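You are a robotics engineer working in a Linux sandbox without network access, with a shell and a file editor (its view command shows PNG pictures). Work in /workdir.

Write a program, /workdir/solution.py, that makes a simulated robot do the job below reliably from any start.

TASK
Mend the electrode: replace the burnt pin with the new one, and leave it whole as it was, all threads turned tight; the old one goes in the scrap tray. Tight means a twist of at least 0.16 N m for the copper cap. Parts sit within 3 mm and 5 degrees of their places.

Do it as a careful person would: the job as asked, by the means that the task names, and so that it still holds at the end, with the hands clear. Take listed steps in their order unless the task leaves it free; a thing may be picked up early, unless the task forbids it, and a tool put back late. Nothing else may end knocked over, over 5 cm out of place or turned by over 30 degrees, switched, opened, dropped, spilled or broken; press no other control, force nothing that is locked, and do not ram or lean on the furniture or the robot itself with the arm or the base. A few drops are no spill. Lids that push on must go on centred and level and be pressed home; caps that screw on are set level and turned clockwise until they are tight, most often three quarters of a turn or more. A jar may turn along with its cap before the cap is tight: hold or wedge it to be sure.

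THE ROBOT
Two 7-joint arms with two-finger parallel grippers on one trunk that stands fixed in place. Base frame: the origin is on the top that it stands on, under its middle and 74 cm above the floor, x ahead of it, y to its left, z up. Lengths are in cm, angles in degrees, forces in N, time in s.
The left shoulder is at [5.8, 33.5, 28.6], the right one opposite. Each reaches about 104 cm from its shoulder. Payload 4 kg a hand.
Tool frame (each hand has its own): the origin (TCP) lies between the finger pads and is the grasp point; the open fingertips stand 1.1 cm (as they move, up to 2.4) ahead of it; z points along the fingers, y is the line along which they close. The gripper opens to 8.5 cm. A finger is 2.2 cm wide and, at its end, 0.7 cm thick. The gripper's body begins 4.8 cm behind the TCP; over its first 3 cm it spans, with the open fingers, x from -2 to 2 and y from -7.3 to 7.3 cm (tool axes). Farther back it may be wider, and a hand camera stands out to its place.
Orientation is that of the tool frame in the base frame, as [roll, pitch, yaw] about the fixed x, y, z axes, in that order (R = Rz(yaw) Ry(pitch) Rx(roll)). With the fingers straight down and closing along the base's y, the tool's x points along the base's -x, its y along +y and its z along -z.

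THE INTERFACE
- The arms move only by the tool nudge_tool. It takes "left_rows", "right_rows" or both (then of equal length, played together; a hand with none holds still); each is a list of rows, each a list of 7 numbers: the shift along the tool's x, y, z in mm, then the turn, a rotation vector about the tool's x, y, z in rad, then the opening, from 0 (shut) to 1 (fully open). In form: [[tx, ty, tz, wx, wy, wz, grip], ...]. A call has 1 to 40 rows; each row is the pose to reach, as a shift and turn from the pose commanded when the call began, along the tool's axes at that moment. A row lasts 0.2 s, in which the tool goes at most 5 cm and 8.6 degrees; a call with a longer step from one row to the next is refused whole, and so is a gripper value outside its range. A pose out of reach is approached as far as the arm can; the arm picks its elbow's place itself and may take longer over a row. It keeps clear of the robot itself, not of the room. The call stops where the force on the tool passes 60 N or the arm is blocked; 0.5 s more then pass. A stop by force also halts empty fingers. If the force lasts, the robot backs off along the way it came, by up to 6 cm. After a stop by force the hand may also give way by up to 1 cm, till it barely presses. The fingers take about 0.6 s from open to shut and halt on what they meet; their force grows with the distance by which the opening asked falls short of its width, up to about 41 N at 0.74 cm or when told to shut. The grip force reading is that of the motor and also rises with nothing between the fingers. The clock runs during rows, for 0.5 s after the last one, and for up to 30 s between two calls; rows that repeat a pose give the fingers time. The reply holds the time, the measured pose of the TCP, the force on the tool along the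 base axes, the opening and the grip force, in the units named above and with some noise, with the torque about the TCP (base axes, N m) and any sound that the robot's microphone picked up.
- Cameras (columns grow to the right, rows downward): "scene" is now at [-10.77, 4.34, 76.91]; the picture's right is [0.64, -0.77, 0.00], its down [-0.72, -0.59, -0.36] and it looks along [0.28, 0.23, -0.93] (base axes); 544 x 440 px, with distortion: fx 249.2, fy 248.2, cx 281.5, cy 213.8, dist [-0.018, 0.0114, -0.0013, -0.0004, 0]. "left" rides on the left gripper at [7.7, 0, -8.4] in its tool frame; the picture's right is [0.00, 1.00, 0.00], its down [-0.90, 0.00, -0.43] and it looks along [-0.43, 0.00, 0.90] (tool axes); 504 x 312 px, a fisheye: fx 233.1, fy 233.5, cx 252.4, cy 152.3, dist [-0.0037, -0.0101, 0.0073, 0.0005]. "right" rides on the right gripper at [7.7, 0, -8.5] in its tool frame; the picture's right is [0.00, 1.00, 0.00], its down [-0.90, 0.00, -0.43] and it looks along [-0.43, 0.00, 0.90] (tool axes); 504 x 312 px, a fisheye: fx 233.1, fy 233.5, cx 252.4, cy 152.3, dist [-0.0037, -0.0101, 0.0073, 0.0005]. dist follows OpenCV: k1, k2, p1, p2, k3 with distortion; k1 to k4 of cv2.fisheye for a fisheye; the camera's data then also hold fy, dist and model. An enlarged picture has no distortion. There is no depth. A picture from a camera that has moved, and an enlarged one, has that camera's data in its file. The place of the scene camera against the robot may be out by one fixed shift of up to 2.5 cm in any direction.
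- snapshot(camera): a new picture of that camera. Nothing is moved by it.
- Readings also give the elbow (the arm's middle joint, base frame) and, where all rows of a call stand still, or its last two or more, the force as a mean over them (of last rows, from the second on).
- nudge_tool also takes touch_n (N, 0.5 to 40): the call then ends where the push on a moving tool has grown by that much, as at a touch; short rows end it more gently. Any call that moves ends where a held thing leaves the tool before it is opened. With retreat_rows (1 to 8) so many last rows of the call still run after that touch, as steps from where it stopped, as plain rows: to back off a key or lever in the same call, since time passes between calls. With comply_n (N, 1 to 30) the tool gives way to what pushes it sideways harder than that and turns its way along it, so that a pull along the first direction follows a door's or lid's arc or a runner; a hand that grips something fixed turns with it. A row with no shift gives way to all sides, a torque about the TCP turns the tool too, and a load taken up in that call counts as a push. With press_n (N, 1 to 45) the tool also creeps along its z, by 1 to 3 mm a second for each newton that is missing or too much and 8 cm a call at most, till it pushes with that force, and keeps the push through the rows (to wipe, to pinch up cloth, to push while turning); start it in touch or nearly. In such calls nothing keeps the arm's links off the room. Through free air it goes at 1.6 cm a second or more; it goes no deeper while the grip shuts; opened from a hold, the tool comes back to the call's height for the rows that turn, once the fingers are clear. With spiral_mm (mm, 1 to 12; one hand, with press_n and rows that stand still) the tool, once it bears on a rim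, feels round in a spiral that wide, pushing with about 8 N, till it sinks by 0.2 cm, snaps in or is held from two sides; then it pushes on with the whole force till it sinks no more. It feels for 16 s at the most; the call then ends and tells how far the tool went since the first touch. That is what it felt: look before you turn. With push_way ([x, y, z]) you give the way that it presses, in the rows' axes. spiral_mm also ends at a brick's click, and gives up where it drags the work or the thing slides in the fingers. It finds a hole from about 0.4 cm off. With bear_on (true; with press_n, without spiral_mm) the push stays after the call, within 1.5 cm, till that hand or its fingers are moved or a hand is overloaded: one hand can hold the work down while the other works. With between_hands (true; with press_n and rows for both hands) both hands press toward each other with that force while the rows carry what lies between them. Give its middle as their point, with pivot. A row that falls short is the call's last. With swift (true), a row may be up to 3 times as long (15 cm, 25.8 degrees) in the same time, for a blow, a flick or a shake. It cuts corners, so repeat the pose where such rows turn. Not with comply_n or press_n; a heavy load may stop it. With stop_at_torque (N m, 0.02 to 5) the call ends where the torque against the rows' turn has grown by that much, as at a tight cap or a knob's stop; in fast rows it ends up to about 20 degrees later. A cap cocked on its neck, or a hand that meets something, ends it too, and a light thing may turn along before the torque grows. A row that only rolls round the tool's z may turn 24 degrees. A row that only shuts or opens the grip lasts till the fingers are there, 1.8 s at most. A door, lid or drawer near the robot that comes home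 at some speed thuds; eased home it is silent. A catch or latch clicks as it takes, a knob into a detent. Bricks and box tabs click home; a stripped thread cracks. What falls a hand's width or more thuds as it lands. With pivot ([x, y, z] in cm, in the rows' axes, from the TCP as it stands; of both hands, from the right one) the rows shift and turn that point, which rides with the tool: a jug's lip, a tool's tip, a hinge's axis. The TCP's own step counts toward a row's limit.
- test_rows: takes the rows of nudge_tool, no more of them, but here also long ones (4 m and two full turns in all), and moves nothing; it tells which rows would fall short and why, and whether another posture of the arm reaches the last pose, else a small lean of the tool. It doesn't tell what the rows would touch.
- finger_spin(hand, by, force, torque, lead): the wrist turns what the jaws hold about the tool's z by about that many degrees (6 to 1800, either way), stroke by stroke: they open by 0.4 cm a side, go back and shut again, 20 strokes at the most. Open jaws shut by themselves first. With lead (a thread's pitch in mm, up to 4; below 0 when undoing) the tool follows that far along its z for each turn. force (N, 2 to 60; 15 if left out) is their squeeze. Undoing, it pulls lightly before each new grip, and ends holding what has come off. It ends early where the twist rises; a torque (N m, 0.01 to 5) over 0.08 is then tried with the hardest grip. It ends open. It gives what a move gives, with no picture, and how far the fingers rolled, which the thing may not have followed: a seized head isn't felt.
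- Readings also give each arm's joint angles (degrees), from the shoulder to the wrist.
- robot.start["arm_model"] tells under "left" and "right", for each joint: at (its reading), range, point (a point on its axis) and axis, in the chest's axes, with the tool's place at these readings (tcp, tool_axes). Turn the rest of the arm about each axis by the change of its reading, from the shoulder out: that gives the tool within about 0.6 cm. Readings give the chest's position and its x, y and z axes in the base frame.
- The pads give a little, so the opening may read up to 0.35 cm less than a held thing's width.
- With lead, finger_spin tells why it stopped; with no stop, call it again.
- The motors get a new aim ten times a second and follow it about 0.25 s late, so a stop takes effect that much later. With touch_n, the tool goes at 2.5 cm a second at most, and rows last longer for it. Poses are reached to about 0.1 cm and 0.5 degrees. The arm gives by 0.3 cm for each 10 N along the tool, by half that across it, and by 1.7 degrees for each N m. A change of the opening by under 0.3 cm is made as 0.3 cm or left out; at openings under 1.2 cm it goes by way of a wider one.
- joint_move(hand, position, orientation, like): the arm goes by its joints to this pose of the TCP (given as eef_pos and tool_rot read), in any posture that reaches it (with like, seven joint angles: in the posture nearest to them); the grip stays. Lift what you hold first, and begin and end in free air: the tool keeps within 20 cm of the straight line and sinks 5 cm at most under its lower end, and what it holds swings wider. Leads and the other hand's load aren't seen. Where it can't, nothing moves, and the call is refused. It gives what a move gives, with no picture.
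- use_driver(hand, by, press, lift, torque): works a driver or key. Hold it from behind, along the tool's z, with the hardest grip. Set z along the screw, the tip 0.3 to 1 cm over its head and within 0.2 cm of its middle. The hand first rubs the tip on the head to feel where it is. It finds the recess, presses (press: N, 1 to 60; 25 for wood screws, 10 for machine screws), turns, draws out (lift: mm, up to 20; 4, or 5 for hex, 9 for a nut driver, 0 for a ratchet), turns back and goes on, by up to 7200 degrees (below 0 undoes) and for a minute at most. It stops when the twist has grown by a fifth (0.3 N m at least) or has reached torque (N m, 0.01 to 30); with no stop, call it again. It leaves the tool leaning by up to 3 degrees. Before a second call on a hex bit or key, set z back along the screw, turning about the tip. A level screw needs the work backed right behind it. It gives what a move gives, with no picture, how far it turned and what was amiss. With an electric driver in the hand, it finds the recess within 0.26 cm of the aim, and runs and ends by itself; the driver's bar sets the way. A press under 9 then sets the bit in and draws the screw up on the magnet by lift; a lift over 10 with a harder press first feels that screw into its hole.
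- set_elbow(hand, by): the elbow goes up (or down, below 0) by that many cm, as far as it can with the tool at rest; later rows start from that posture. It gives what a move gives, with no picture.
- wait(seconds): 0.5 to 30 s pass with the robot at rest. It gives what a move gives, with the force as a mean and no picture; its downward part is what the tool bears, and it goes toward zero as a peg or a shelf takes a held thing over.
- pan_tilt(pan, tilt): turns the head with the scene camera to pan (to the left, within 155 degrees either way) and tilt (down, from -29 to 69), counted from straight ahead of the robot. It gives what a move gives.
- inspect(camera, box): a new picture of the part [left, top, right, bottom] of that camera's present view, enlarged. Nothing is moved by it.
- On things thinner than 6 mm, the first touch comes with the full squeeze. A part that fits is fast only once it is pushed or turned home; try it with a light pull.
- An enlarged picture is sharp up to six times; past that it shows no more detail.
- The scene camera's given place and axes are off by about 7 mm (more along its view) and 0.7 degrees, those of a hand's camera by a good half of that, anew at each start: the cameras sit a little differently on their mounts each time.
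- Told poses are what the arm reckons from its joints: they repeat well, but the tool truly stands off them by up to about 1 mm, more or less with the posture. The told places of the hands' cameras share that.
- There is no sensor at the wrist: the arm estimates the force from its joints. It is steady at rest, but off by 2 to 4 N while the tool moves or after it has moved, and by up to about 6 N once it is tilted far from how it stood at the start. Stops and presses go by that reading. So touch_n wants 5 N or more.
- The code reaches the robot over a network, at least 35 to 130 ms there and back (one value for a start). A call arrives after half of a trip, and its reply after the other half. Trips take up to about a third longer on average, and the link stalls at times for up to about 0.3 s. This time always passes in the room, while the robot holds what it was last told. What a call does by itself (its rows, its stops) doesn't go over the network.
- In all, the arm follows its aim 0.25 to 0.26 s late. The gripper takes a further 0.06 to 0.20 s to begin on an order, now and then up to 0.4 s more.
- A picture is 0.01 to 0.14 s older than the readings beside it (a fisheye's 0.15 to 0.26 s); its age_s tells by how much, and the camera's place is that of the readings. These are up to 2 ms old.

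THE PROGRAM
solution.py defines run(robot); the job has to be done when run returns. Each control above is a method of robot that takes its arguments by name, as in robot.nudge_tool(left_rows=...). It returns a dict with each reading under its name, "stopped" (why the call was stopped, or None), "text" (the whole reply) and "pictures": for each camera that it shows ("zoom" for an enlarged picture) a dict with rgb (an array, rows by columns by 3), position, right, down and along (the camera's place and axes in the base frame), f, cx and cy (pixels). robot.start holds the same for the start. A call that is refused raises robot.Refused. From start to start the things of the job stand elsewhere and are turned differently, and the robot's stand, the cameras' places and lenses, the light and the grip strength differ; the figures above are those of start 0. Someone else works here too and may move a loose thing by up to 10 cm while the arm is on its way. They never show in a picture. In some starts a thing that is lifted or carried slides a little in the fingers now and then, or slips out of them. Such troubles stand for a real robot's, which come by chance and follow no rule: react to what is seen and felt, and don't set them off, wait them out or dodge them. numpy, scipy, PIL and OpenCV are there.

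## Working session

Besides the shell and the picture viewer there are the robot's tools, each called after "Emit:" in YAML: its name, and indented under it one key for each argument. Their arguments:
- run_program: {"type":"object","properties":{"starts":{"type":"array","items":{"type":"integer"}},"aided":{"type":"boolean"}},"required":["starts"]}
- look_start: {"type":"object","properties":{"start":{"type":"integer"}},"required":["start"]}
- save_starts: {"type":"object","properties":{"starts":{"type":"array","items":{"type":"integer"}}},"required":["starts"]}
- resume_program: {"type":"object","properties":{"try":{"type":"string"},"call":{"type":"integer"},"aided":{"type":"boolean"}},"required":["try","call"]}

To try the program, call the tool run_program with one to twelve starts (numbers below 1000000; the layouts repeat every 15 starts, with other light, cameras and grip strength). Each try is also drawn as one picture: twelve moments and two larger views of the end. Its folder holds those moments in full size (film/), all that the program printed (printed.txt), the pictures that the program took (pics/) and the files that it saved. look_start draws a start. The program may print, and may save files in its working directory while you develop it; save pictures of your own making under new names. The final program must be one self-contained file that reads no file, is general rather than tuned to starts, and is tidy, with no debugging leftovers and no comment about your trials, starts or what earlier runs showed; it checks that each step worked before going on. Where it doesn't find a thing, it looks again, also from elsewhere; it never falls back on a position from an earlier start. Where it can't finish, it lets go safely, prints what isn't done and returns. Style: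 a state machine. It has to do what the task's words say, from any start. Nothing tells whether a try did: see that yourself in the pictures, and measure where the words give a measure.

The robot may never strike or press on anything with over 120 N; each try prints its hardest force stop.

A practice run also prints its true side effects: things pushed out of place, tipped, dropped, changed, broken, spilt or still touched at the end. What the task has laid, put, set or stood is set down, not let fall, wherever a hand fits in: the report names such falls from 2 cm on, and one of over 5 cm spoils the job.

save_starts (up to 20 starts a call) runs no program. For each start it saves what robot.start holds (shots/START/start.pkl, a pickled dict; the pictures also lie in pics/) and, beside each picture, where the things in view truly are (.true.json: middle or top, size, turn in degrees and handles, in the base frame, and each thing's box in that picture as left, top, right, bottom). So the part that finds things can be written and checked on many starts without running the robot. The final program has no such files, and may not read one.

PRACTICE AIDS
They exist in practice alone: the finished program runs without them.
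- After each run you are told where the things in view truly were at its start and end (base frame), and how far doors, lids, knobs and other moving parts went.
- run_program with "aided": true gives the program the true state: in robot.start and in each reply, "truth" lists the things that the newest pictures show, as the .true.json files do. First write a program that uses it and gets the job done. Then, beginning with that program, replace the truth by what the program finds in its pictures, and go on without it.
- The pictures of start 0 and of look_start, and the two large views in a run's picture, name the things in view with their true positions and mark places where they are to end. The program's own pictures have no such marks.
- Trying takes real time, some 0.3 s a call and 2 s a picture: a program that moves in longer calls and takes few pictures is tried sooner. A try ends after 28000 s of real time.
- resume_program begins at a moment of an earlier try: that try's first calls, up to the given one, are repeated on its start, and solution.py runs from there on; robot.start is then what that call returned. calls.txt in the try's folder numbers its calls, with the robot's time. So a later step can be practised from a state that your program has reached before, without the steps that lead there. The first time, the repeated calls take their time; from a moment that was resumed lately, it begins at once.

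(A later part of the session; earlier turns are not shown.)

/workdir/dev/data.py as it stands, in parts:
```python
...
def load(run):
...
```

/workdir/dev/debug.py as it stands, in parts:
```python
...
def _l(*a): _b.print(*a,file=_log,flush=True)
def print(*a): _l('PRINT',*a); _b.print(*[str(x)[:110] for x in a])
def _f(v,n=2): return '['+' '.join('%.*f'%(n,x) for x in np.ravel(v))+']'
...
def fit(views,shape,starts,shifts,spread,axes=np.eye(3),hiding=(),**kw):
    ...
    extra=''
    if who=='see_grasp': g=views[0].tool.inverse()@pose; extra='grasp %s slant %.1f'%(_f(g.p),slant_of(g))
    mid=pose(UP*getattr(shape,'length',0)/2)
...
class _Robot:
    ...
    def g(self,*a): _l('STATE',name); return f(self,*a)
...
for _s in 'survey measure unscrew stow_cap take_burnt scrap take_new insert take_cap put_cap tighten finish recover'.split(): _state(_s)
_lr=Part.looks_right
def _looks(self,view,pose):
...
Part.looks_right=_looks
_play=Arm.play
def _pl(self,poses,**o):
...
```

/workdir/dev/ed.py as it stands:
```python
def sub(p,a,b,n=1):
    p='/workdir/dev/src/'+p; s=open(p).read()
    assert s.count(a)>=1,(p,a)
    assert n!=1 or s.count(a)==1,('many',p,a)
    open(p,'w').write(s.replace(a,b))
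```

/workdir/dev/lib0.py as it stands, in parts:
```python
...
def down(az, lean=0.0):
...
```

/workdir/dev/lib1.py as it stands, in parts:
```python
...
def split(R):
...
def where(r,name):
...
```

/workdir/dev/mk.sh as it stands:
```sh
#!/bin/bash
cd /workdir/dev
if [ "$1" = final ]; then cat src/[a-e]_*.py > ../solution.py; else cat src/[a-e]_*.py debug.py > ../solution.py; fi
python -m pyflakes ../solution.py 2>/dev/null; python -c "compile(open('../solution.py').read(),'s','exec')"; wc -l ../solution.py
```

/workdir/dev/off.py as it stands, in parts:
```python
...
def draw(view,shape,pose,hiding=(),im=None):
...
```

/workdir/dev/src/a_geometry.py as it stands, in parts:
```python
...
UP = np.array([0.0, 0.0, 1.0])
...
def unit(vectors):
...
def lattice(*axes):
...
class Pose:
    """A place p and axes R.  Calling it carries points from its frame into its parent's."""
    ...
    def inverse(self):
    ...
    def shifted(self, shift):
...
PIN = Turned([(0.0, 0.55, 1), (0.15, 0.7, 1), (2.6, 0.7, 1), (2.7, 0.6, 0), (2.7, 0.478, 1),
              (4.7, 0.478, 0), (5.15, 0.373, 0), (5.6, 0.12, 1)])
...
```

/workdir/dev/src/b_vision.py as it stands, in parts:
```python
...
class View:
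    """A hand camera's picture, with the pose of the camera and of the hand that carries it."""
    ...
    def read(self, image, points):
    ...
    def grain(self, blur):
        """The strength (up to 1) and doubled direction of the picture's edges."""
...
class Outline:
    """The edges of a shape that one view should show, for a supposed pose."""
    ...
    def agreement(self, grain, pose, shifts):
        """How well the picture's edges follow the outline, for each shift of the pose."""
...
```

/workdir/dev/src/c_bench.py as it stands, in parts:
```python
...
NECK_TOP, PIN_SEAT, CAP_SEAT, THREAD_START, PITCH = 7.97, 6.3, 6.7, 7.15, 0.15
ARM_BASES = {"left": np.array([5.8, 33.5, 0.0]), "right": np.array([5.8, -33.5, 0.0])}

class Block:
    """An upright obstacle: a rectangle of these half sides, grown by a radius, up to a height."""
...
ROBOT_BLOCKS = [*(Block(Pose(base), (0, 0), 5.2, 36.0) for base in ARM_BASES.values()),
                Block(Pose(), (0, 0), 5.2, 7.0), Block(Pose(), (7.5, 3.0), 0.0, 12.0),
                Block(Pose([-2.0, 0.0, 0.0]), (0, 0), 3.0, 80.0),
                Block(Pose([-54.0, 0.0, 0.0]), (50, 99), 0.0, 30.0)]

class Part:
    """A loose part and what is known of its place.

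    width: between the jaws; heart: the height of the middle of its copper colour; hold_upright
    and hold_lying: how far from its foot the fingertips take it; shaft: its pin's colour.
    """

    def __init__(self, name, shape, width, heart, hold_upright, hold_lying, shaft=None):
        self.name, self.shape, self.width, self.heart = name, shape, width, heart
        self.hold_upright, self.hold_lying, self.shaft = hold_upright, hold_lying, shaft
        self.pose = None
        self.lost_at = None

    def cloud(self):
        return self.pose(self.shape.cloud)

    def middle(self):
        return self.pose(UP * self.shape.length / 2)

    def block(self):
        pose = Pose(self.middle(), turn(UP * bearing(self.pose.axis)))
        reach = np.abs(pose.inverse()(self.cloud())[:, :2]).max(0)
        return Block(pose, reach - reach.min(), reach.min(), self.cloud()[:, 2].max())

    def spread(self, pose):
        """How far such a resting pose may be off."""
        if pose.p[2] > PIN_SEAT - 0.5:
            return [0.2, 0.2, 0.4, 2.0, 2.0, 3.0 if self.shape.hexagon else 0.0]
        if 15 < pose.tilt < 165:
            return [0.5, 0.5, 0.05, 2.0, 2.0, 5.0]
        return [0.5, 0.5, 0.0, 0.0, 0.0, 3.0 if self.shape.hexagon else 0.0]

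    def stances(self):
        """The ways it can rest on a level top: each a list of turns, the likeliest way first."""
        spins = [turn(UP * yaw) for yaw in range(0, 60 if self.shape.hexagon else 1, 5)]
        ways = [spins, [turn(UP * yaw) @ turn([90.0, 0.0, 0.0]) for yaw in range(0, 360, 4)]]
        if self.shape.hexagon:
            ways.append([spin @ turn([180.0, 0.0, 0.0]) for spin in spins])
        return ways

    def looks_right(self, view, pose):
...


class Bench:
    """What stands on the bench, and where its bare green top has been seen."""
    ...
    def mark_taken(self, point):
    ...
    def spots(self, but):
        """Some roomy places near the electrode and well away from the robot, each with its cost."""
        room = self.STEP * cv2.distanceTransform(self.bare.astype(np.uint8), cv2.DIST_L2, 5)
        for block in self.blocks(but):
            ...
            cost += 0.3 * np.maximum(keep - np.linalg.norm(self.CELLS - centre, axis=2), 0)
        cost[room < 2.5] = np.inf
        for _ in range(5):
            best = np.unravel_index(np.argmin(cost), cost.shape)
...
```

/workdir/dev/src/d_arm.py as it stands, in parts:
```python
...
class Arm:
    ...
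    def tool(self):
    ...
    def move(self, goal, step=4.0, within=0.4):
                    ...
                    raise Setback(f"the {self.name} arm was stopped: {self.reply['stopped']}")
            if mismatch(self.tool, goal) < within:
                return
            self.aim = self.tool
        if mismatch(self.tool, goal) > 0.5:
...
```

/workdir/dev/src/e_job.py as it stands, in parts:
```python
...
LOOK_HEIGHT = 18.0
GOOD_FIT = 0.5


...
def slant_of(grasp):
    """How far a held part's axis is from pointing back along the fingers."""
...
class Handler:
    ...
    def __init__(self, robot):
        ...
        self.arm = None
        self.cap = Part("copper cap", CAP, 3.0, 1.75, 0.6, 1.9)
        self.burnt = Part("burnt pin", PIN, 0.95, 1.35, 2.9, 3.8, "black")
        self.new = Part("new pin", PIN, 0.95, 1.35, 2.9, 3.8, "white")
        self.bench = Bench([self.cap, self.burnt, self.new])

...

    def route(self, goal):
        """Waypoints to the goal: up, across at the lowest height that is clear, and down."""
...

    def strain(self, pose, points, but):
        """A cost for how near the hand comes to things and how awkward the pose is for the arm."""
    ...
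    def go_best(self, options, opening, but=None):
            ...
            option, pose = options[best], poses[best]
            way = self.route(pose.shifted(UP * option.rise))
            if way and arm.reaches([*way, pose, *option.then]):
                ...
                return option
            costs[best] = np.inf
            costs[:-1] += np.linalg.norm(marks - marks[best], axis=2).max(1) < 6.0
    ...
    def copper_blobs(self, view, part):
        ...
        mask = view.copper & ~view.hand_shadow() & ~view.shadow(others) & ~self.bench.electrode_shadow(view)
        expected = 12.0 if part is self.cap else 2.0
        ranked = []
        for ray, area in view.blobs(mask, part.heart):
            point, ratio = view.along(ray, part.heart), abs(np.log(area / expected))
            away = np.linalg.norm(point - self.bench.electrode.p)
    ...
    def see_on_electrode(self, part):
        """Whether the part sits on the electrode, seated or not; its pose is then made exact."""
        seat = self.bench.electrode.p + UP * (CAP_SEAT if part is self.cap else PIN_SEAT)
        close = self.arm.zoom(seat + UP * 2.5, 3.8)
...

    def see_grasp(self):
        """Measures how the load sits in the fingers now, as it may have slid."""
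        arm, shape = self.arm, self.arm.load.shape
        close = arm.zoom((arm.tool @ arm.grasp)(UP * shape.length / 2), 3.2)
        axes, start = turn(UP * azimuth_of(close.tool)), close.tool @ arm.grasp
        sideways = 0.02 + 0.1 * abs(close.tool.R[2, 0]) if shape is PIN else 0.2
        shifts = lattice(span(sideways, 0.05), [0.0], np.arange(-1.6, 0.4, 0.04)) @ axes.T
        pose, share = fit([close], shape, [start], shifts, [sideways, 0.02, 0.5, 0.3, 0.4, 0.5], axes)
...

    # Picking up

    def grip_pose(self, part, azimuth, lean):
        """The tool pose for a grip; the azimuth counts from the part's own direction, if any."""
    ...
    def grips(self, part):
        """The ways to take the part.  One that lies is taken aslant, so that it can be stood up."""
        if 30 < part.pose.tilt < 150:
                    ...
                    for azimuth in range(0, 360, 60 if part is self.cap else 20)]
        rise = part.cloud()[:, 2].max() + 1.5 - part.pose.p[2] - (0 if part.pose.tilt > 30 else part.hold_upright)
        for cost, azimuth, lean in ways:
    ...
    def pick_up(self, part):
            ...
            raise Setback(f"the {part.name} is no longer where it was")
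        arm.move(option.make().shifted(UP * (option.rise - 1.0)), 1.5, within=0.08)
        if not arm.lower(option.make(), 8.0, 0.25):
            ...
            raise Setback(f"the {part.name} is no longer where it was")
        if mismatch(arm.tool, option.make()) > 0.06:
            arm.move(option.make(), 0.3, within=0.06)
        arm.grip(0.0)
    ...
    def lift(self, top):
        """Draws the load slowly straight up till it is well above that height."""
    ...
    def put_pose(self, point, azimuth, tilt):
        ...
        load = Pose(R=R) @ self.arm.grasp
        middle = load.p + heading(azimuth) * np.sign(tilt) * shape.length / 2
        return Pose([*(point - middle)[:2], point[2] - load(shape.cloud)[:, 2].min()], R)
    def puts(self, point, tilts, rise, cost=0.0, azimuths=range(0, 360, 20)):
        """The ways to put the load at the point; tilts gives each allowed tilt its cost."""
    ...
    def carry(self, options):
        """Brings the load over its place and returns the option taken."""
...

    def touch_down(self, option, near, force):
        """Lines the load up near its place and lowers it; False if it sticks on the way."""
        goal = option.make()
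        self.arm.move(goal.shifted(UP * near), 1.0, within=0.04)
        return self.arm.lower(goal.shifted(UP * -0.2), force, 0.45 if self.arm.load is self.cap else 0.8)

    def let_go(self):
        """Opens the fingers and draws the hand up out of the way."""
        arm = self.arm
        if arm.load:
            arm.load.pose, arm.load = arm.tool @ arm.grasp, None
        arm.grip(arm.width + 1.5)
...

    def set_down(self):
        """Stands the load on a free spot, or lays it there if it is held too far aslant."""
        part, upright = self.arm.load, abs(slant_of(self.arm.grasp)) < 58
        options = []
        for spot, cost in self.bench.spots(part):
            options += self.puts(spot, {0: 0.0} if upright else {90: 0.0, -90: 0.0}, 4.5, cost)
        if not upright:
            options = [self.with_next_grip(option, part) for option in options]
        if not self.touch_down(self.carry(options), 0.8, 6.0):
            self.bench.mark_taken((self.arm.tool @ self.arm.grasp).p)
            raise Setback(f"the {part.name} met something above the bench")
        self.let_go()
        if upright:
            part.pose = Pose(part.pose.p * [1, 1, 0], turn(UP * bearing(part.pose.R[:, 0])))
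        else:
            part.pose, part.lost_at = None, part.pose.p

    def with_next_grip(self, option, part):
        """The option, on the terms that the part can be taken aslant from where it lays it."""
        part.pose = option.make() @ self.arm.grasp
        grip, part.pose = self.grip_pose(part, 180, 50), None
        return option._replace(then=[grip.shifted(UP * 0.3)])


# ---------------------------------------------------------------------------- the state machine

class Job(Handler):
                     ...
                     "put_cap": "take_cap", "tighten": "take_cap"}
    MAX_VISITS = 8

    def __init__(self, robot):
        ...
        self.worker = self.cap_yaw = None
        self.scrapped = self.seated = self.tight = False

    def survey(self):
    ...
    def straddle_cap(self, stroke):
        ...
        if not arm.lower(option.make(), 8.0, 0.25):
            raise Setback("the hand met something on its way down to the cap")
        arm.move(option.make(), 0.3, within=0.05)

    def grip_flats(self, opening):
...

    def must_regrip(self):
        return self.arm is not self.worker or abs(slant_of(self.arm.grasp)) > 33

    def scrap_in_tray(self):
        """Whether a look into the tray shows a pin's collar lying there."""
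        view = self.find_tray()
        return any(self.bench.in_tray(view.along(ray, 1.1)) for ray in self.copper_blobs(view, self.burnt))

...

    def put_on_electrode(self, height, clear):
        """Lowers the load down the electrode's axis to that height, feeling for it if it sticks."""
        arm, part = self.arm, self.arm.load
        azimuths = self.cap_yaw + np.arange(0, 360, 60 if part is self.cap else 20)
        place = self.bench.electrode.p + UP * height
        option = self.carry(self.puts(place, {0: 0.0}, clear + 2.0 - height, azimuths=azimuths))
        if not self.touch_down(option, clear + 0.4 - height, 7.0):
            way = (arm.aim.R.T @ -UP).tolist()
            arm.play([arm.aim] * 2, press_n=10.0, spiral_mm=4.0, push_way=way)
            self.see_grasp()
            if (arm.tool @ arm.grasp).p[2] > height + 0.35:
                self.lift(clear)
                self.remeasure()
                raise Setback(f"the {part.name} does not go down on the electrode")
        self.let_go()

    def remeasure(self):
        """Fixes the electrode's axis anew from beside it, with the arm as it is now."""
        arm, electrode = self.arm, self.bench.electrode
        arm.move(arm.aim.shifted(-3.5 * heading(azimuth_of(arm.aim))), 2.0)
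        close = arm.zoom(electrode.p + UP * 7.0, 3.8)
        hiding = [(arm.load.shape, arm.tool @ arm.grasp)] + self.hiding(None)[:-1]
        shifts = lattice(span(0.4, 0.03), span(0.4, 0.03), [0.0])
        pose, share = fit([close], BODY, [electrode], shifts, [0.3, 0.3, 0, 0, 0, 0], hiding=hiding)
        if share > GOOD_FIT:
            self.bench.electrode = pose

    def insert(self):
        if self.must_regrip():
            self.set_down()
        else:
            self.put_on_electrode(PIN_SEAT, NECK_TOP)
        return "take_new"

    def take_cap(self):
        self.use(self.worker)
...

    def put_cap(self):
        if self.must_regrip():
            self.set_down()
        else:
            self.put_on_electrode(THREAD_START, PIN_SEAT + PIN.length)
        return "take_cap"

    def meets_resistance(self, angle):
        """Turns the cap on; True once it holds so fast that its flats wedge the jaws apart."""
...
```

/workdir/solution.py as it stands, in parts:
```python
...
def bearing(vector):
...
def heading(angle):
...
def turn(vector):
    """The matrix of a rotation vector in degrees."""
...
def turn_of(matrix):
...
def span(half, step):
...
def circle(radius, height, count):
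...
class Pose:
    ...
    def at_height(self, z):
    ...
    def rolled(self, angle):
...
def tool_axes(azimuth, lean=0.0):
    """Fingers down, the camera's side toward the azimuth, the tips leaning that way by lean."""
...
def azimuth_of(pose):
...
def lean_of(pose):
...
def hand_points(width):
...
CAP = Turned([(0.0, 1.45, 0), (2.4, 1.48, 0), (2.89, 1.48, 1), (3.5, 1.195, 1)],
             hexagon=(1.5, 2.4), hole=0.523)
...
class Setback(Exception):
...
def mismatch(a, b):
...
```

```bash
cd /workdir/dev; cat >> off.py <<'EOF'
def fits(pat,who=None,shape=None):
    for f in sorted(glob.glob('/workdir/runs/%s*/fit_*.pkl'%pat)):
        d=pickle.load(open(f,'rb'))
        if (who and d['who']!=who) or (shape and d['shape']!=shape): continue
        pic=dict(d['lens'],rgb=cv2.imdecode(d['jpg'],1)); tool=Pose(*d['tool'])
        d['view']=View(pic,tool,tool.inverse()@Pose(*d['cam']),d['width']); d['starts']=[Pose(*s) for s in d['starts']]
        d['pose']=Pose(*d['pose']); d['hiding']=[(globals()[s],Pose(*P)) for s,P in d['hiding']]; d['id']=f[14:-4].replace('_start','s').replace('fit_','')
        yield d
EOF
cat > t11.py <<'EOF'
from off import *
ims=[]
for d in fits('024','see_grasp','PIN'):
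    if len(d['starts'])>1: continue
    v=d['view']; g=v.tool.inverse()@d['starts'][0]
    start=v.tool@Pose([0,0,5.3],np.diag([1.,-1,-1])); axes=d['axes']
    shifts=lattice([0.],[0.],np.arange(-2.2,0.5,0.03))
    P,q=fit([v],PIN,[start],shifts,[0.02,0.02,0.5,0.2,0.2,0],axes)
    t=min(d['truth'],key=lambda t:np.linalg.norm(P(UP*2.8)-t['centre']))
    gr=v.grain(2.0); ag=Outline(v,PIN,start).agreement(gr,start,shifts); k=ag.argmax(); far=np.abs(shifts[:,2]-shifts[k,2])>0.2
    print(d['id'],t['name'][:5],'old %.2f new %.2f'%(d['share'],q),(P(UP*2.8)-t['centre']).round(2),'ag %.2f second %.2f'%(ag[k],ag[far].max()))
    if q<0.47: ims.append(draw(v,PIN,P)[:,130:380])
cv2.imwrite('/tmp/m.png',np.hstack([i[:480] for i in ims[:6]])[...,::-1])
EOF
python t11.py
```

```text
024s10/011 burnt old 0.42 new 0.49 [-0.04 -0.17 -0.12] ag 0.36 second 0.22
024s10/013 burnt old 0.45 new 0.30 [ 0.01 -0.13  0.05] ag 0.37 second 0.31
024s10/018 pin old 0.73 new 0.62 [ 0.01 -0.19 -0.21] ag 0.43 second 0.30
024s10/019 pin old 0.82 new 0.55 [ 0.   -0.23 -0.2 ] ag 0.46 second 0.32
024s11/011 burnt old 0.57 new 0.57 [-0.03 -0.06 -0.03] ag 0.31 second 0.16
024s11/012 burnt old 0.56 new 0.50 [-0.05  0.06  0.02] ag 0.34 second 0.29
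024s11/016 pin old 0.63 new 0.60 [-0.08 -0.11 -0.2 ] ag 0.32 second 0.26
024s11/017 pin old 0.61 new 0.58 [-0.06 -0.15 -0.18] ag 0.34 second 0.26
024s12/011 burnt old 0.53 new 0.54 [-0.02 -0.15 -0.09] ag 0.42 second 0.27
024s12/012 burnt old 0.57 new 0.51 [-0.02 -0.01 -0.04] ag 0.41 second 0.34
024s12/016 pin old 0.66 new 0.62 [-0.04 -0.05 -0.09] ag 0.46 second 0.34
024s12/017 pin old 0.70 new 0.66 [-0.06 -0.08 -0.08] ag 0.48 second 0.31
024s14/012 burnt old 0.55 new 0.53 [ 0.03  0.06 -0.07] ag 0.29 second 0.17
024s14/013 burnt old 0.58 new 0.42 [-0.01  0.16  0.1 ] ag 0.26 second 0.22
024s14/017 pin old 0.65 new 0.61 [-0.04  0.08 -0.05] ag 0.37 second 0.21
024s14/018 pin old 0.61 new 0.59 [-0.01  0.1  -0.03] ag 0.32 second 0.17
024s3/011 burnt old 0.56 new 0.47 [0.04 0.05 0.01] ag 0.39 second 0.24
024s3/012 burnt old 0.56 new 0.45 [ 0.02  0.02 -0.02] ag 0.42 second 0.37
024s3/016 pin old 0.43 new 0.48 [0.08 0.2  0.12] ag 0.41 second 0.27
024s3/018 pin old 0.55 new 0.41 [ 0.07  0.13 -0.09] ag 0.39 second 0.23
024s3/019 pin old 0.49 new 0.50 [ 0.09  0.18 -0.13] ag 0.30 second 0.30
024s3/020 pin old 0.51 new 0.61 [ 0.06  0.19 -0.16] ag 0.31 second 0.30
024s3/022 pin old 0.48 new 0.59 [ 0.09  0.12 -0.11] ag 0.30 second 0.28
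024s3/023 pin old 0.49 new 0.41 [ 0.05  0.1  -0.55] ag 0.32 second 0.32
024s3/024 pin old 0.48 new 0.43 [ 0.08  0.13 -0.08] ag 0.32 second 0.31
024s3/026 pin old 0.49 new 0.49 [ 0.04  0.14 -0.05] ag 0.34 second 0.33
024s3/027 pin old 0.47 new 0.50 [ 0.11  0.19 -0.22] ag 0.31 second 0.31
024s3/028 pin old 0.48 new 0.49 [ 0.1   0.13 -0.15] ag 0.31 second 0.30
024s3/030 pin old 0.46 new 0.54 [ 0.05  0.2  -0.14] ag 0.31 second 0.30
024s3/031 pin old 0.48 new 0.32 [0.14 0.1  0.21] ag 0.21 second 0.19
024s5/011 burnt old 0.56 new 0.55 [ 0.05  0.06 -0.13] ag 0.38 second 0.25
024s5/012 burnt old 0.58 new 0.58 [-0.03  0.06 -0.01] ag 0.41 second 0.35
024s5/016 pin old 0.51 new 0.49 [-0.08  0.01 -0.32] ag 0.37 second 0.28
024s5/017 pin old 0.60 new 0.51 [-0.08 -0.   -0.25] ag 0.34 second 0.23
024s7/011 burnt old 0.49 new 0.43 [-0.08  0.14 -0.12] ag 0.32 second 0.18
024s7/012 burnt old 0.60 new 0.46 [-0.16  0.03 -0.15] ag 0.39 second 0.32
024s7/016 pin old 0.38 new 0.46 [-0.13  0.17  0.06] ag 0.33 second 0.21
024s7/018 pin old 0.60 new 0.50 [-0.11  0.12 -0.02] ag 0.32 second 0.19
024s7/019 pin old 0.45 new 0.32 [-0.15  0.21 -1.18] ag 0.22 second 0.22
024s9/017 burnt old 0.49 new 0.47 [0.   0.15 0.06] ag 0.36 second 0.24
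024s9/018 burnt old 0.57 new 0.56 [-0.05  0.05 -0.01] ag 0.44 second 0.37
024s9/022 pin old 0.65 new 0.55 [0.15 0.13 0.3 ] ag 0.33 second 0.21
024s9/023 pin old 0.65 new 0.58 [0.12 0.15 0.25] ag 0.30 second 0.22
```

View /tmp/m.png

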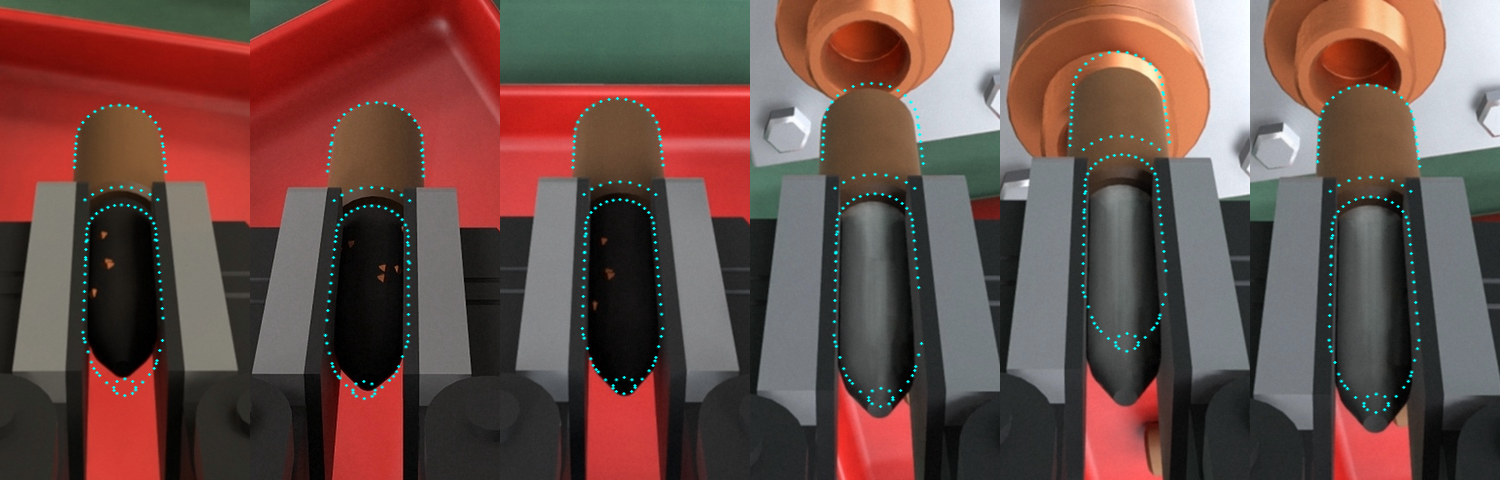

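```bash
cd /workdir/dev; cat > t11.py <<'EOF'
from off import *
out=[]
for d in fits('024','see_grasp','PIN'):
    if len(d['starts'])>1: continue
    v=d['view']
    start=v.tool@Pose([0,0,5.3],np.diag([1.,-1,-1]))
    drops=np.arange(-2.4,0.8,0.04)
    side=unit(start.inverse()(v.camera.p)*[1,1,0])
    z=np.r_[1.4:2.5:0.1,2.9:4.0:0.1]; sign=np.where(z<2.7,1,-1)
    line=start(UP*z[:,None]+side*np.interp(z,PIN.z,PIN.radius)[:,None])
    warm=v.copper|v.red
    sc=(v.read(warm,line+UP*drops[:,None,None])*sign).mean(1)*2
    drop=drops[sc>sc.max()-0.05].mean(); P=start.shifted(UP*drop)
    t=min(d['truth'],key=lambda t:np.linalg.norm(P(UP*2.8)-t['centre']))
    out.append('%s %s s%.2f d%.2f e%.2f'%(d['id'][3:],t['name'][:1],sc.max(),drop,(P(UP*2.8)-t['centre'])[2]))
for i in range(0,len(out),4): print(' | '.join(out[i:i+4]))
EOF
python t11.py
```

```text
s10/011 b s1.00 d0.06 e-0.03 | s10/013 b s1.00 d-0.22 e-0.12 | s10/018 p s1.00 d-0.08 e-0.04 | s10/019 p s1.00 d-0.10 e0.01
s11/011 b s1.00 d0.22 e0.25 | s11/012 b s1.00 d-0.02 e0.01 | s11/016 p s1.00 d0.00 e0.02 | s11/017 p s1.00 d0.04 e0.07
s12/011 b s1.00 d0.05 e0.03 | s12/012 b s1.00 d-0.20 e-0.37 | s12/016 p s1.00 d0.08 e0.08 | s12/017 p s1.00 d-0.06 e0.13
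s14/012 b s1.00 d0.12 e0.20 | s14/013 b s1.00 d-0.16 e-0.20 | s14/017 p s1.00 d0.16 e0.17 | s14/018 p s1.00 d0.16 e0.19
s3/011 b s1.00 d0.24 e0.19 | s3/012 b s1.00 d-0.46 e-0.49 | s3/016 p s1.00 d0.26 e0.33 | s3/018 p s1.00 d0.24 e0.24
s3/019 p s1.00 d0.24 e0.24 | s3/020 p s1.00 d0.22 e0.21 | s3/022 p s1.00 d0.24 e0.26 | s3/023 p s1.00 d0.24 e0.22
s3/024 p s1.00 d0.26 e0.26 | s3/026 p s1.00 d0.24 e0.26 | s3/027 p s1.00 d0.28 e0.25 | s3/028 p s1.00 d0.24 e0.26
s3/030 p s1.00 d0.28 e0.31 | s3/031 p s1.00 d0.30 e0.27 | s5/011 b s1.00 d0.06 e-0.05 | s5/012 b s1.00 d-0.38 e-0.43
s5/016 p s1.00 d0.06 e0.01 | s5/017 p s1.00 d0.06 e0.08 | s7/011 b s0.82 d0.21 e0.09 | s7/012 b s1.00 d-0.36 e-0.34
s7/016 p s1.00 d0.38 e0.29 | s7/018 p s1.00 d0.36 e0.20 | s7/019 p s1.00 d0.36 e0.25 | s9/017 b s0.32 d0.56 e0.60
s9/018 b s0.14 d0.43 e0.47 | s9/022 p s1.00 d0.38 e0.47 | s9/023 p s1.00 d0.38 e0.41
```

```bash
cd /workdir/dev; python - <<'EOF'
from ed import sub
C='c_bench.py'; E='e_job.py'
s=open('src/'+C).read()
a=s.index('class Part:'); b=s.index('class Bench:')
s=s[:a]+'''class Part:
    """A loose part and what is known of its place.

    Each kind gives: width, between the jaws; heart and area, the middle (from its foot) and the
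    size of its copper colour; hold_upright and hold_lying, how far from its foot the fingertips
    take it; seat, its foot's height in the electrode; symmetry, the turn after which it repeats.
    """

    def __init__(self, name):
        self.name, self.pose, self.lost_at = name, None, None

    def cloud(self):
        return self.pose(self.shape.cloud)

    def middle(self):
        return self.pose(UP * self.shape.length / 2)

    def block(self):
        pose = Pose(self.middle(), turn(UP * bearing(self.pose.axis)))
        reach = np.abs(pose.inverse()(self.cloud())[:, :2]).max(0)
        return Block(pose, reach - reach.min(), reach.min(), self.cloud()[:, 2].max())

    def spread(self, pose):
        """How far such a resting pose may be off."""
        spin = 3.0 if self.shape.hexagon else 0.0
        if pose.p[2] > PIN_SEAT - 0.5:
            return [0.2, 0.2, 0.4, 2.0, 2.0, spin]
        if 5 < pose.tilt < 175:
            return [0.5, 0.5, 0.05, 2.0, 2.0, 5.0]
        return [0.5, 0.5, 0.0, 0.0, 0.0, spin]

    def stances(self):
        """The ways it can rest on a level top: each a list of turns, the likeliest way first."""
        spins = [turn(UP * yaw) for yaw in range(0, 60 if self.shape.hexagon else 1, 5)]
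        ways = [spins, [turn(UP * yaw) @ turn([90.0, 0.0, 0.0]) for yaw in range(0, 360, 4)]]
        if self.shape.hexagon:
            ways.append([spin @ turn([180.0, 0.0, 0.0]) for spin in spins])
        return ways


class Cap(Part):
    shape, width, heart, area, seat, symmetry = CAP, 3.0, 1.75, 12.0, CAP_SEAT, 60
    hold_upright, hold_lying = 0.6, 1.9

    def looks_right(self, view, pose):
        return view.read(view.copper, pose(circle(1.3, 2.0, 24))).mean() > 0.5

    def in_fingers(self, view, start):
        """Its pose between the jaws, where it may have slid down or else have turned."""
        axes = turn(UP * azimuth_of(view.tool))
        shifts = lattice(span(0.3, 0.05), [0.0], np.arange(-2.6, 0.4, 0.04)) @ axes.T
        pose, share = fit([view], CAP, [start], shifts, [0.2, 0.02, 0.5, 0.3, 0.4, 0.5], axes)
        if share < GOOD_FIT:
            turns = [turn(axes[:, 1] * by) @ start.rolled(spin).R
                     for spin in (0, 15, 30, 45) for by in range(-24, 25, 4)]
            starts = [Pose(start(UP * self.heart) - R @ (UP * self.heart), R) for R in turns]
            shifts = lattice(span(0.6, 0.08), [0.0], np.arange(-2.0, 0.4, 0.08)) @ axes.T
            loose, better = fit([view], CAP, starts, shifts, [0.2, 0.02, 0.5, 2.0, 2.0, 2.0], axes)
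            if better > share + 0.15:
                pose, share = loose, better
        return pose if share > GOOD_FIT - 0.15 else start


class Pin(Part):
    shape, width, heart, area, seat, symmetry = PIN, 0.95, 1.35, 2.0, PIN_SEAT, 20
    hold_upright, hold_lying = 2.9, 3.8

    def __init__(self, name, white):
        super().__init__(name)
        self.white = white

    def looks_right(self, view, pose):
        """Whether the shaft is white, as a new pin's is, or black, as a burnt one's."""
        shaft = pose(np.vstack([circle(0.2, z, 6) for z in (4.4, 4.7, 5.0)]))
        white = np.median(view.read(view.light, shaft)) > 0.4
        coloured = view.read(view.green | view.red | view.copper, shaft).mean() > 0.5
        return white == self.white and not (white and coloured)

    def in_fingers(self, view, start):
        """Its pose between upright jaws, from how far the collar's upper end has slid down."""
        heights, drops = np.r_[1.3:2.4:0.1, 2.8:3.9:0.1], np.arange(-2.4, 0.6, 0.04)
        front = unit(start.inverse()(view.camera.p) * [1, 1, 0])
        line = start(UP * heights[:, None] + front * np.interp(heights, PIN.z, PIN.radius)[:, None])
        copper = view.read(view.copper, line + UP * drops[:, None, None])
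        scores = copper[:, heights < 2.6].mean(1) - copper[:, heights > 2.6].mean(1)
        drop = drops[scores > scores.max() - 0.05].mean()
        clear = scores.max() > 0.7 and abs(lean_of(view.tool)) < 20
        return start.shifted(UP * drop) if clear and drop < -0.35 else start


'''+s[b:]
s=s.replace('ARM_BASES = {','GOOD_FIT = 0.5\nARM_BASES = {',1)
s=s.replace('''        """Some roomy places near the electrode and well away from the robot, each with its cost."""
''','''        """Roomy places near the electrode, away from the robot and the bench's edge, with costs."""
''')
s=s.replace('''        cost[room < 2.5] = np.inf
        for _ in range(5):''','''        edge = self.STEP * cv2.distanceTransform((self.clutter < 4.0).astype(np.uint8), cv2.DIST_L2, 5)
        cost += 0.2 * np.maximum(14.0 - edge, 0)
        cost[room < 2.5] = np.inf
        for _ in range(10):''')
open('src/'+C,'w').write(s)

s=open('src/'+E).read()
def cut(a,b,new):
    global s
    i=s.index(a); j=s.index(b,i); s=s[:i]+new+s[j:]
s=s.replace('GOOD_FIT = 0.5\n','')
cut('        self.cap = Part(','        self.bench = Bench','''        self.cap, self.burnt, self.new = Cap("copper cap"), Pin("burnt pin", False), Pin("new pin", True)
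''')
cut('    def route(self','    def strain','''    def routes(self, goal):
        """Waypoints to the goal: up, across at the lowest height that is clear, and down.

        If the hand leans, there is a second way, on which it goes across upright.
        """
        arm = self.arm
        points = hand_points(arm.width)
        if arm.load:
            points = np.vstack([points, arm.grasp(arm.load.shape.cloud)])
        leans = max(abs(lean_of(arm.aim)), abs(lean_of(goal))) > 20
        for upright in (False, True) if leans else (False,):
            for z in np.arange(goal.p[2], 32.0, 1.5):
                way = [arm.aim.at_height(max(z, arm.aim.p[2])), goal.at_height(z)]
                if upright:
                    way[1:1] = [Pose(pose.p, tool_axes(azimuth_of(pose))) for pose in way]
                poses = way[:1] + [pose for leg in zip(way, way[1:]) for pose in arm.path(*leg, 2.0, 12.0)]
                gaps = self.bench.gaps(np.vstack([pose(points) for pose in poses]))
                if gaps[:-len(ROBOT_BLOCKS)].min() > 1.2 and gaps.min() > 0.0:
                    yield way + [goal]
                    break

''')
cut('            way = self.route(pose','            costs[best] = np.inf','''            for way in self.routes(pose.shifted(UP * option.rise)):
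                if arm.reaches([*way, pose, *option.then]):
                    for waypoint in way:
                        if mismatch(arm.aim, waypoint) > 0.05:
                            arm.move(waypoint, 2.5)
                    return option
''')
s=s.replace("        expected = 12.0 if part is self.cap else 2.0\n","").replace("area / expected","area / part.area")
s=s.replace("UP * (CAP_SEAT if part is self.cap else PIN_SEAT)","UP * part.seat")
cut('    def see_grasp','    # Picking up','''    def see_grasp(self):
        """Measures how the load sits in the fingers now, as it may have slid."""
        arm = self.arm
        close = arm.zoom((arm.tool @ arm.grasp)(UP * arm.load.shape.length / 2), 3.4)
        arm.grasp = close.tool.inverse() @ arm.load.in_fingers(close, close.tool @ arm.grasp)

''')
cut('        """The ways to take the part.','        rise = part.cloud','''        """The ways to take the part.  A fallen one is taken aslant, so that it can be stood up."""
        if not 30 < part.pose.tilt < 150:
            leans = ({55: 0.0, -35: 0.3, 0: 6.0} if part.pose.tilt > 90
                     else {0: 0.0, 15: 1.2, -15: 1.2, 30: 2.5, -30: 2.5})
            ways = [(cost, azimuth, lean) for lean, cost in leans.items()
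                    for azimuth in range(0, 360, part.symmetry)]
        elif part is self.burnt:
            ways = [(abs(lean) / 50, azimuth, lean) for azimuth in (0, 180) for lean in (-25, 0, 25, 50)]
        else:
            ways = [(0.0, 180, 55), (0.3, 180, 45), (0.3, 0, -35), (0.6, 0, -45)]
            ways += [(6.0 + abs(lean) / 50, azimuth, lean) for azimuth in (0, 180) for lean in (-20, 0, 20)]
''')
s=s.replace("heading(azimuth) * np.sign(tilt) * shape.length / 2","heading(azimuth) * np.sin(np.radians(tilt)) * shape.length / 2")
cut('    def touch_down','    def let_go','''    def touch_down(self, option, near, force):
        """Lines the load up near its place and lowers it; False if it stays well above that."""
        arm, goal = self.arm, option.make()
        arm.move(goal.shifted(UP * near), 1.0, within=0.15)
        slack = 0.45 if arm.load is self.cap else 0.8
        if arm.lower(goal.shifted(UP * -0.2), force, slack):
            return True
        self.see_grasp()
        return arm.tool.p[2] - option.make().p[2] < slack - 0.2

''')
cut('    def set_down','# ---------------------------------------------------------------------------- the state','''    def set_down(self):
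        """Puts the load on a free spot: standing if it can, else so that it can be taken aslant."""
        part, options = self.arm.load, []
        for spot, cost in self.bench.spots(part):
            options += self.puts(spot, {0: 0.0}, 4.5, cost)
            for option in self.puts(spot, {90: 10.0, -90: 10.0, 180: 20.0}, 4.5, cost):
                options += [self.with_next_grip(option, part), option._replace(cost=option.cost + 20.0)]
        if not self.touch_down(self.carry(options), 1.2, 6.0):
            self.bench.mark_taken((self.arm.tool @ self.arm.grasp).p)
            raise Setback(f"the {part.name} met something above the bench")
        self.let_go()
        if part.pose.tilt < 30:
            part.pose = Pose(part.pose.p * [1, 1, 0], turn(UP * bearing(part.pose.R[:, 0])))
        else:
            part.pose, part.lost_at = None, part.middle()

    def with_next_grip(self, option, part):
        """The option, on the terms that the part can be taken aslant from where it lays it."""
        part.pose = option.make() @ self.arm.grasp
        grip, part.pose = self.grip_pose(part, 180, 55), None
        return option._replace(then=[grip.shifted(UP * 0.3)])


''')
cut('    def must_regrip','    def scrap_in_tray','''    def must_regrip(self):
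        """Whether the load is in the wrong hand, or sits too badly in it to be fitted."""
        arm = self.arm
        return (arm is not self.worker or abs(slant_of(arm.grasp)) > 33 or self.balked
                or abs(arm.width - arm.load.width) > 0.15)

''')
cut('    def put_on_electrode','    def remeasure','''    def put_on_electrode(self, height, clear):
        """Lowers the load down the electrode's axis to that height, feeling for it if it sticks."""
        arm, part = self.arm, self.arm.load
        if self.must_regrip():
            self.set_down()
            self.balked = False
            return
        azimuths = self.cap_yaw + np.arange(0, 360, part.symmetry)
        place, near = self.bench.electrode.p + UP * height, clear + 0.6 - height
        option = self.carry(self.puts(place, {0: 0.0}, near + 1.4, azimuths=azimuths))
        for spiral in (1.5, 2.0, 3.0, 5.0):
            if self.touch_down(option, near, 7.0):
                break
            arm.play([arm.aim] * 2, press_n=10.0, spiral_mm=spiral, push_way=(arm.aim.R.T @ -UP).tolist())
            self.see_grasp()
            near = arm.tool.p[2] - option.make().p[2] + 0.4
            if near < 0.75:
                break
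            arm.move(arm.aim.shifted(UP * 0.4), 0.4)
        else:
            self.balked = True
            self.lift(clear)
            self.remeasure()
            raise Setback(f"the {part.name} does not go down on the electrode")
        self.let_go()

''')
cut('    def insert(self)','    def take_cap','''    def insert(self):
        self.put_on_electrode(PIN_SEAT, NECK_TOP)
        return "take_new"

''')
cut('    def put_cap(self)','    def meets_res','''    def put_cap(self):
        self.put_on_electrode(THREAD_START, PIN_SEAT + PIN.length)
        return "take_cap"

''')
s=s.replace("self.tight = False\n","self.tight = self.balked = False\n",1)
s=s.replace("MAX_VISITS = 8","MAX_VISITS = 12")
s=s.replace("1.5, within=0.08)","1.5, within=0.15)").replace("arm.move(option.make(), 0.3, within=0.05)","arm.move(option.make(), 0.3, within=0.12)")
s=s.replace('''        if mismatch(arm.tool, option.make()) > 0.06:
            arm.move(option.make(), 0.3, within=0.06)''','''        if mismatch(arm.tool, option.make()) > 0.12:
            arm.move(option.make(), 0.3, within=0.12)''')
open('src/'+E,'w').write(s)
d=open('debug.py').read()
i=d.index('_lr=Part.looks_right'); j=d.index('_play=Arm.play')
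d=d[:i]+'''def _wrap(cls):
    _lr=cls.looks_right
    def _looks(self,view,pose):
        ok=_lr(self,view,pose)
        if cls is Pin: _l('   colour',self.name,ok,'light %.2f'%np.median(view.read(view.light,pose(np.vstack([circle(0.2,z,6) for z in (4.4,4.7,5.0)])))))
        elif not ok: _l('   colour cap False')
        return ok
    cls.looks_right=_looks
_wrap(Pin); _wrap(Cap)
_inf=Pin.in_fingers
def _in(self,view,start):
    P=_inf(self,view,start); g=view.tool.inverse()@P; mid=P(UP*2.8)
    tr=[t for t in _last.get('truth') or [] if t['name'] in('pin','burnt pin')]; ex=''
    if tr: t=min(tr,key=lambda t:np.linalg.norm(mid-t['centre'])); ex='ERR %s tilt %s %s'%(_f(mid-t['centre']),t['tilt'],t['name'])
    _l('FIT 0 in_fingers PIN q1.00 slid %.2f grasp %s slant %.1f'%(P.p[2]-start.p[2],_f(g.p),slant_of(g)),ex); return P
Pin.in_fingers=_in
'''+d[j:]
d=d.replace("who=='see_grasp'","who=='in_fingers'")
open('debug.py','w').write(d)
EOF
./mk.sh; python -m pyflakes ../solution.py; grep -n "within=" src/*.py
```

```text
1605 ../solution.py
src/d_arm.py:97:    def move(self, goal, step=4.0, within=0.4):
src/e_job.py:280:        arm.move(option.make().shifted(UP * (option.rise - 1.0)), 1.5, within=0.15)
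src/e_job.py:286:            arm.move(option.make(), 0.3, within=0.12)
src/e_job.py:329:        arm.move(goal.shifted(UP * near), 1.0, within=0.15)
src/e_job.py:452:        arm.move(option.make().shifted(UP * 3.2), 1.5, within=0.15)
src/e_job.py:455:        arm.move(option.make(), 0.3, within=0.12)
python3.13: No module named pyflakes
```

```bash
cd /workdir/dev; python - <<'EOF'
from ed import sub
import re
A='d_arm.py'; E='e_job.py'
sub(A,'''    def move(self, goal, step=4.0, within=0.4):
        """Goes to the goal through free air and corrects what it is off by."""
''','''    def move(self, goal, step=4.0):
        """Goes to the goal through free air.  A small miss is partly made up for in later moves."""
''')
sub(A,'''            if mismatch(self.tool, goal) < within:
                return
''','''            if mismatch(self.tool, goal) < 0.22:
                miss = goal.inverse() @ self.tool
                self.aim = goal @ Pose(0.4 * miss.p, turn(0.4 * turn_of(miss.R)))
                return
''')
s=open('src/'+E).read()
s=re.sub(r', within=[\d.]+\)',')',s)
s=s.replace('''            raise Setback("the hand met something on its way down to the cap")
        arm.move(option.make(), 0.3)
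''','''            raise Setback("the hand met something on its way down to the cap")
''')
s=s.replace("if mismatch(arm.aim, waypoint) > 0.05:","if mismatch(arm.aim, waypoint) > 0.15:")
open('src/'+E,'w').write(s)
EOF
./mk.sh; cat > names.py <<'EOF'
import ast,builtins,sys
src=open('/workdir/solution.py').read(); t=ast.parse(src)
defined=set(dir(builtins)); used={}
for n in ast.walk(t):
    if isinstance(n,(ast.FunctionDef,ast.ClassDef)): defined.add(n.name)
    elif isinstance(n,ast.arg): defined.add(n.arg)
    elif isinstance(n,ast.alias): defined.add((n.asname or n.name).split('.')[0])
    elif isinstance(n,ast.ExceptHandler) and n.name: defined.add(n.name)
    elif isinstance(n,ast.Name):
        if isinstance(n.ctx,ast.Store): defined.add(n.id)
        else: used[n.id]=n.lineno
print('undefined',{k:v for k,v in used.items() if k not in defined})
attrs={n.attr for n in ast.walk(t) if isinstance(n,ast.Attribute) and isinstance(n.ctx,ast.Load)}
print('unused',[k for k in defined-set(dir(builtins)) if k not in used and k not in attrs and '"%s"'%k not in src and not k.startswith('_')])
own={n.attr for n in ast.walk(t) if isinstance(n,ast.Attribute) and isinstance(n.ctx,ast.Store)}|defined
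print('attr?',sorted({n.attr for n in ast.walk(t) if isinstance(n,ast.Attribute) and n.attr not in own and isinstance(n.value,ast.Name) and n.value.id in('self','arm','part','bench','job')}))
EOF
python names.py
```

```text
1606 ../solution.py
undefined {}
unused []
attr? []
```

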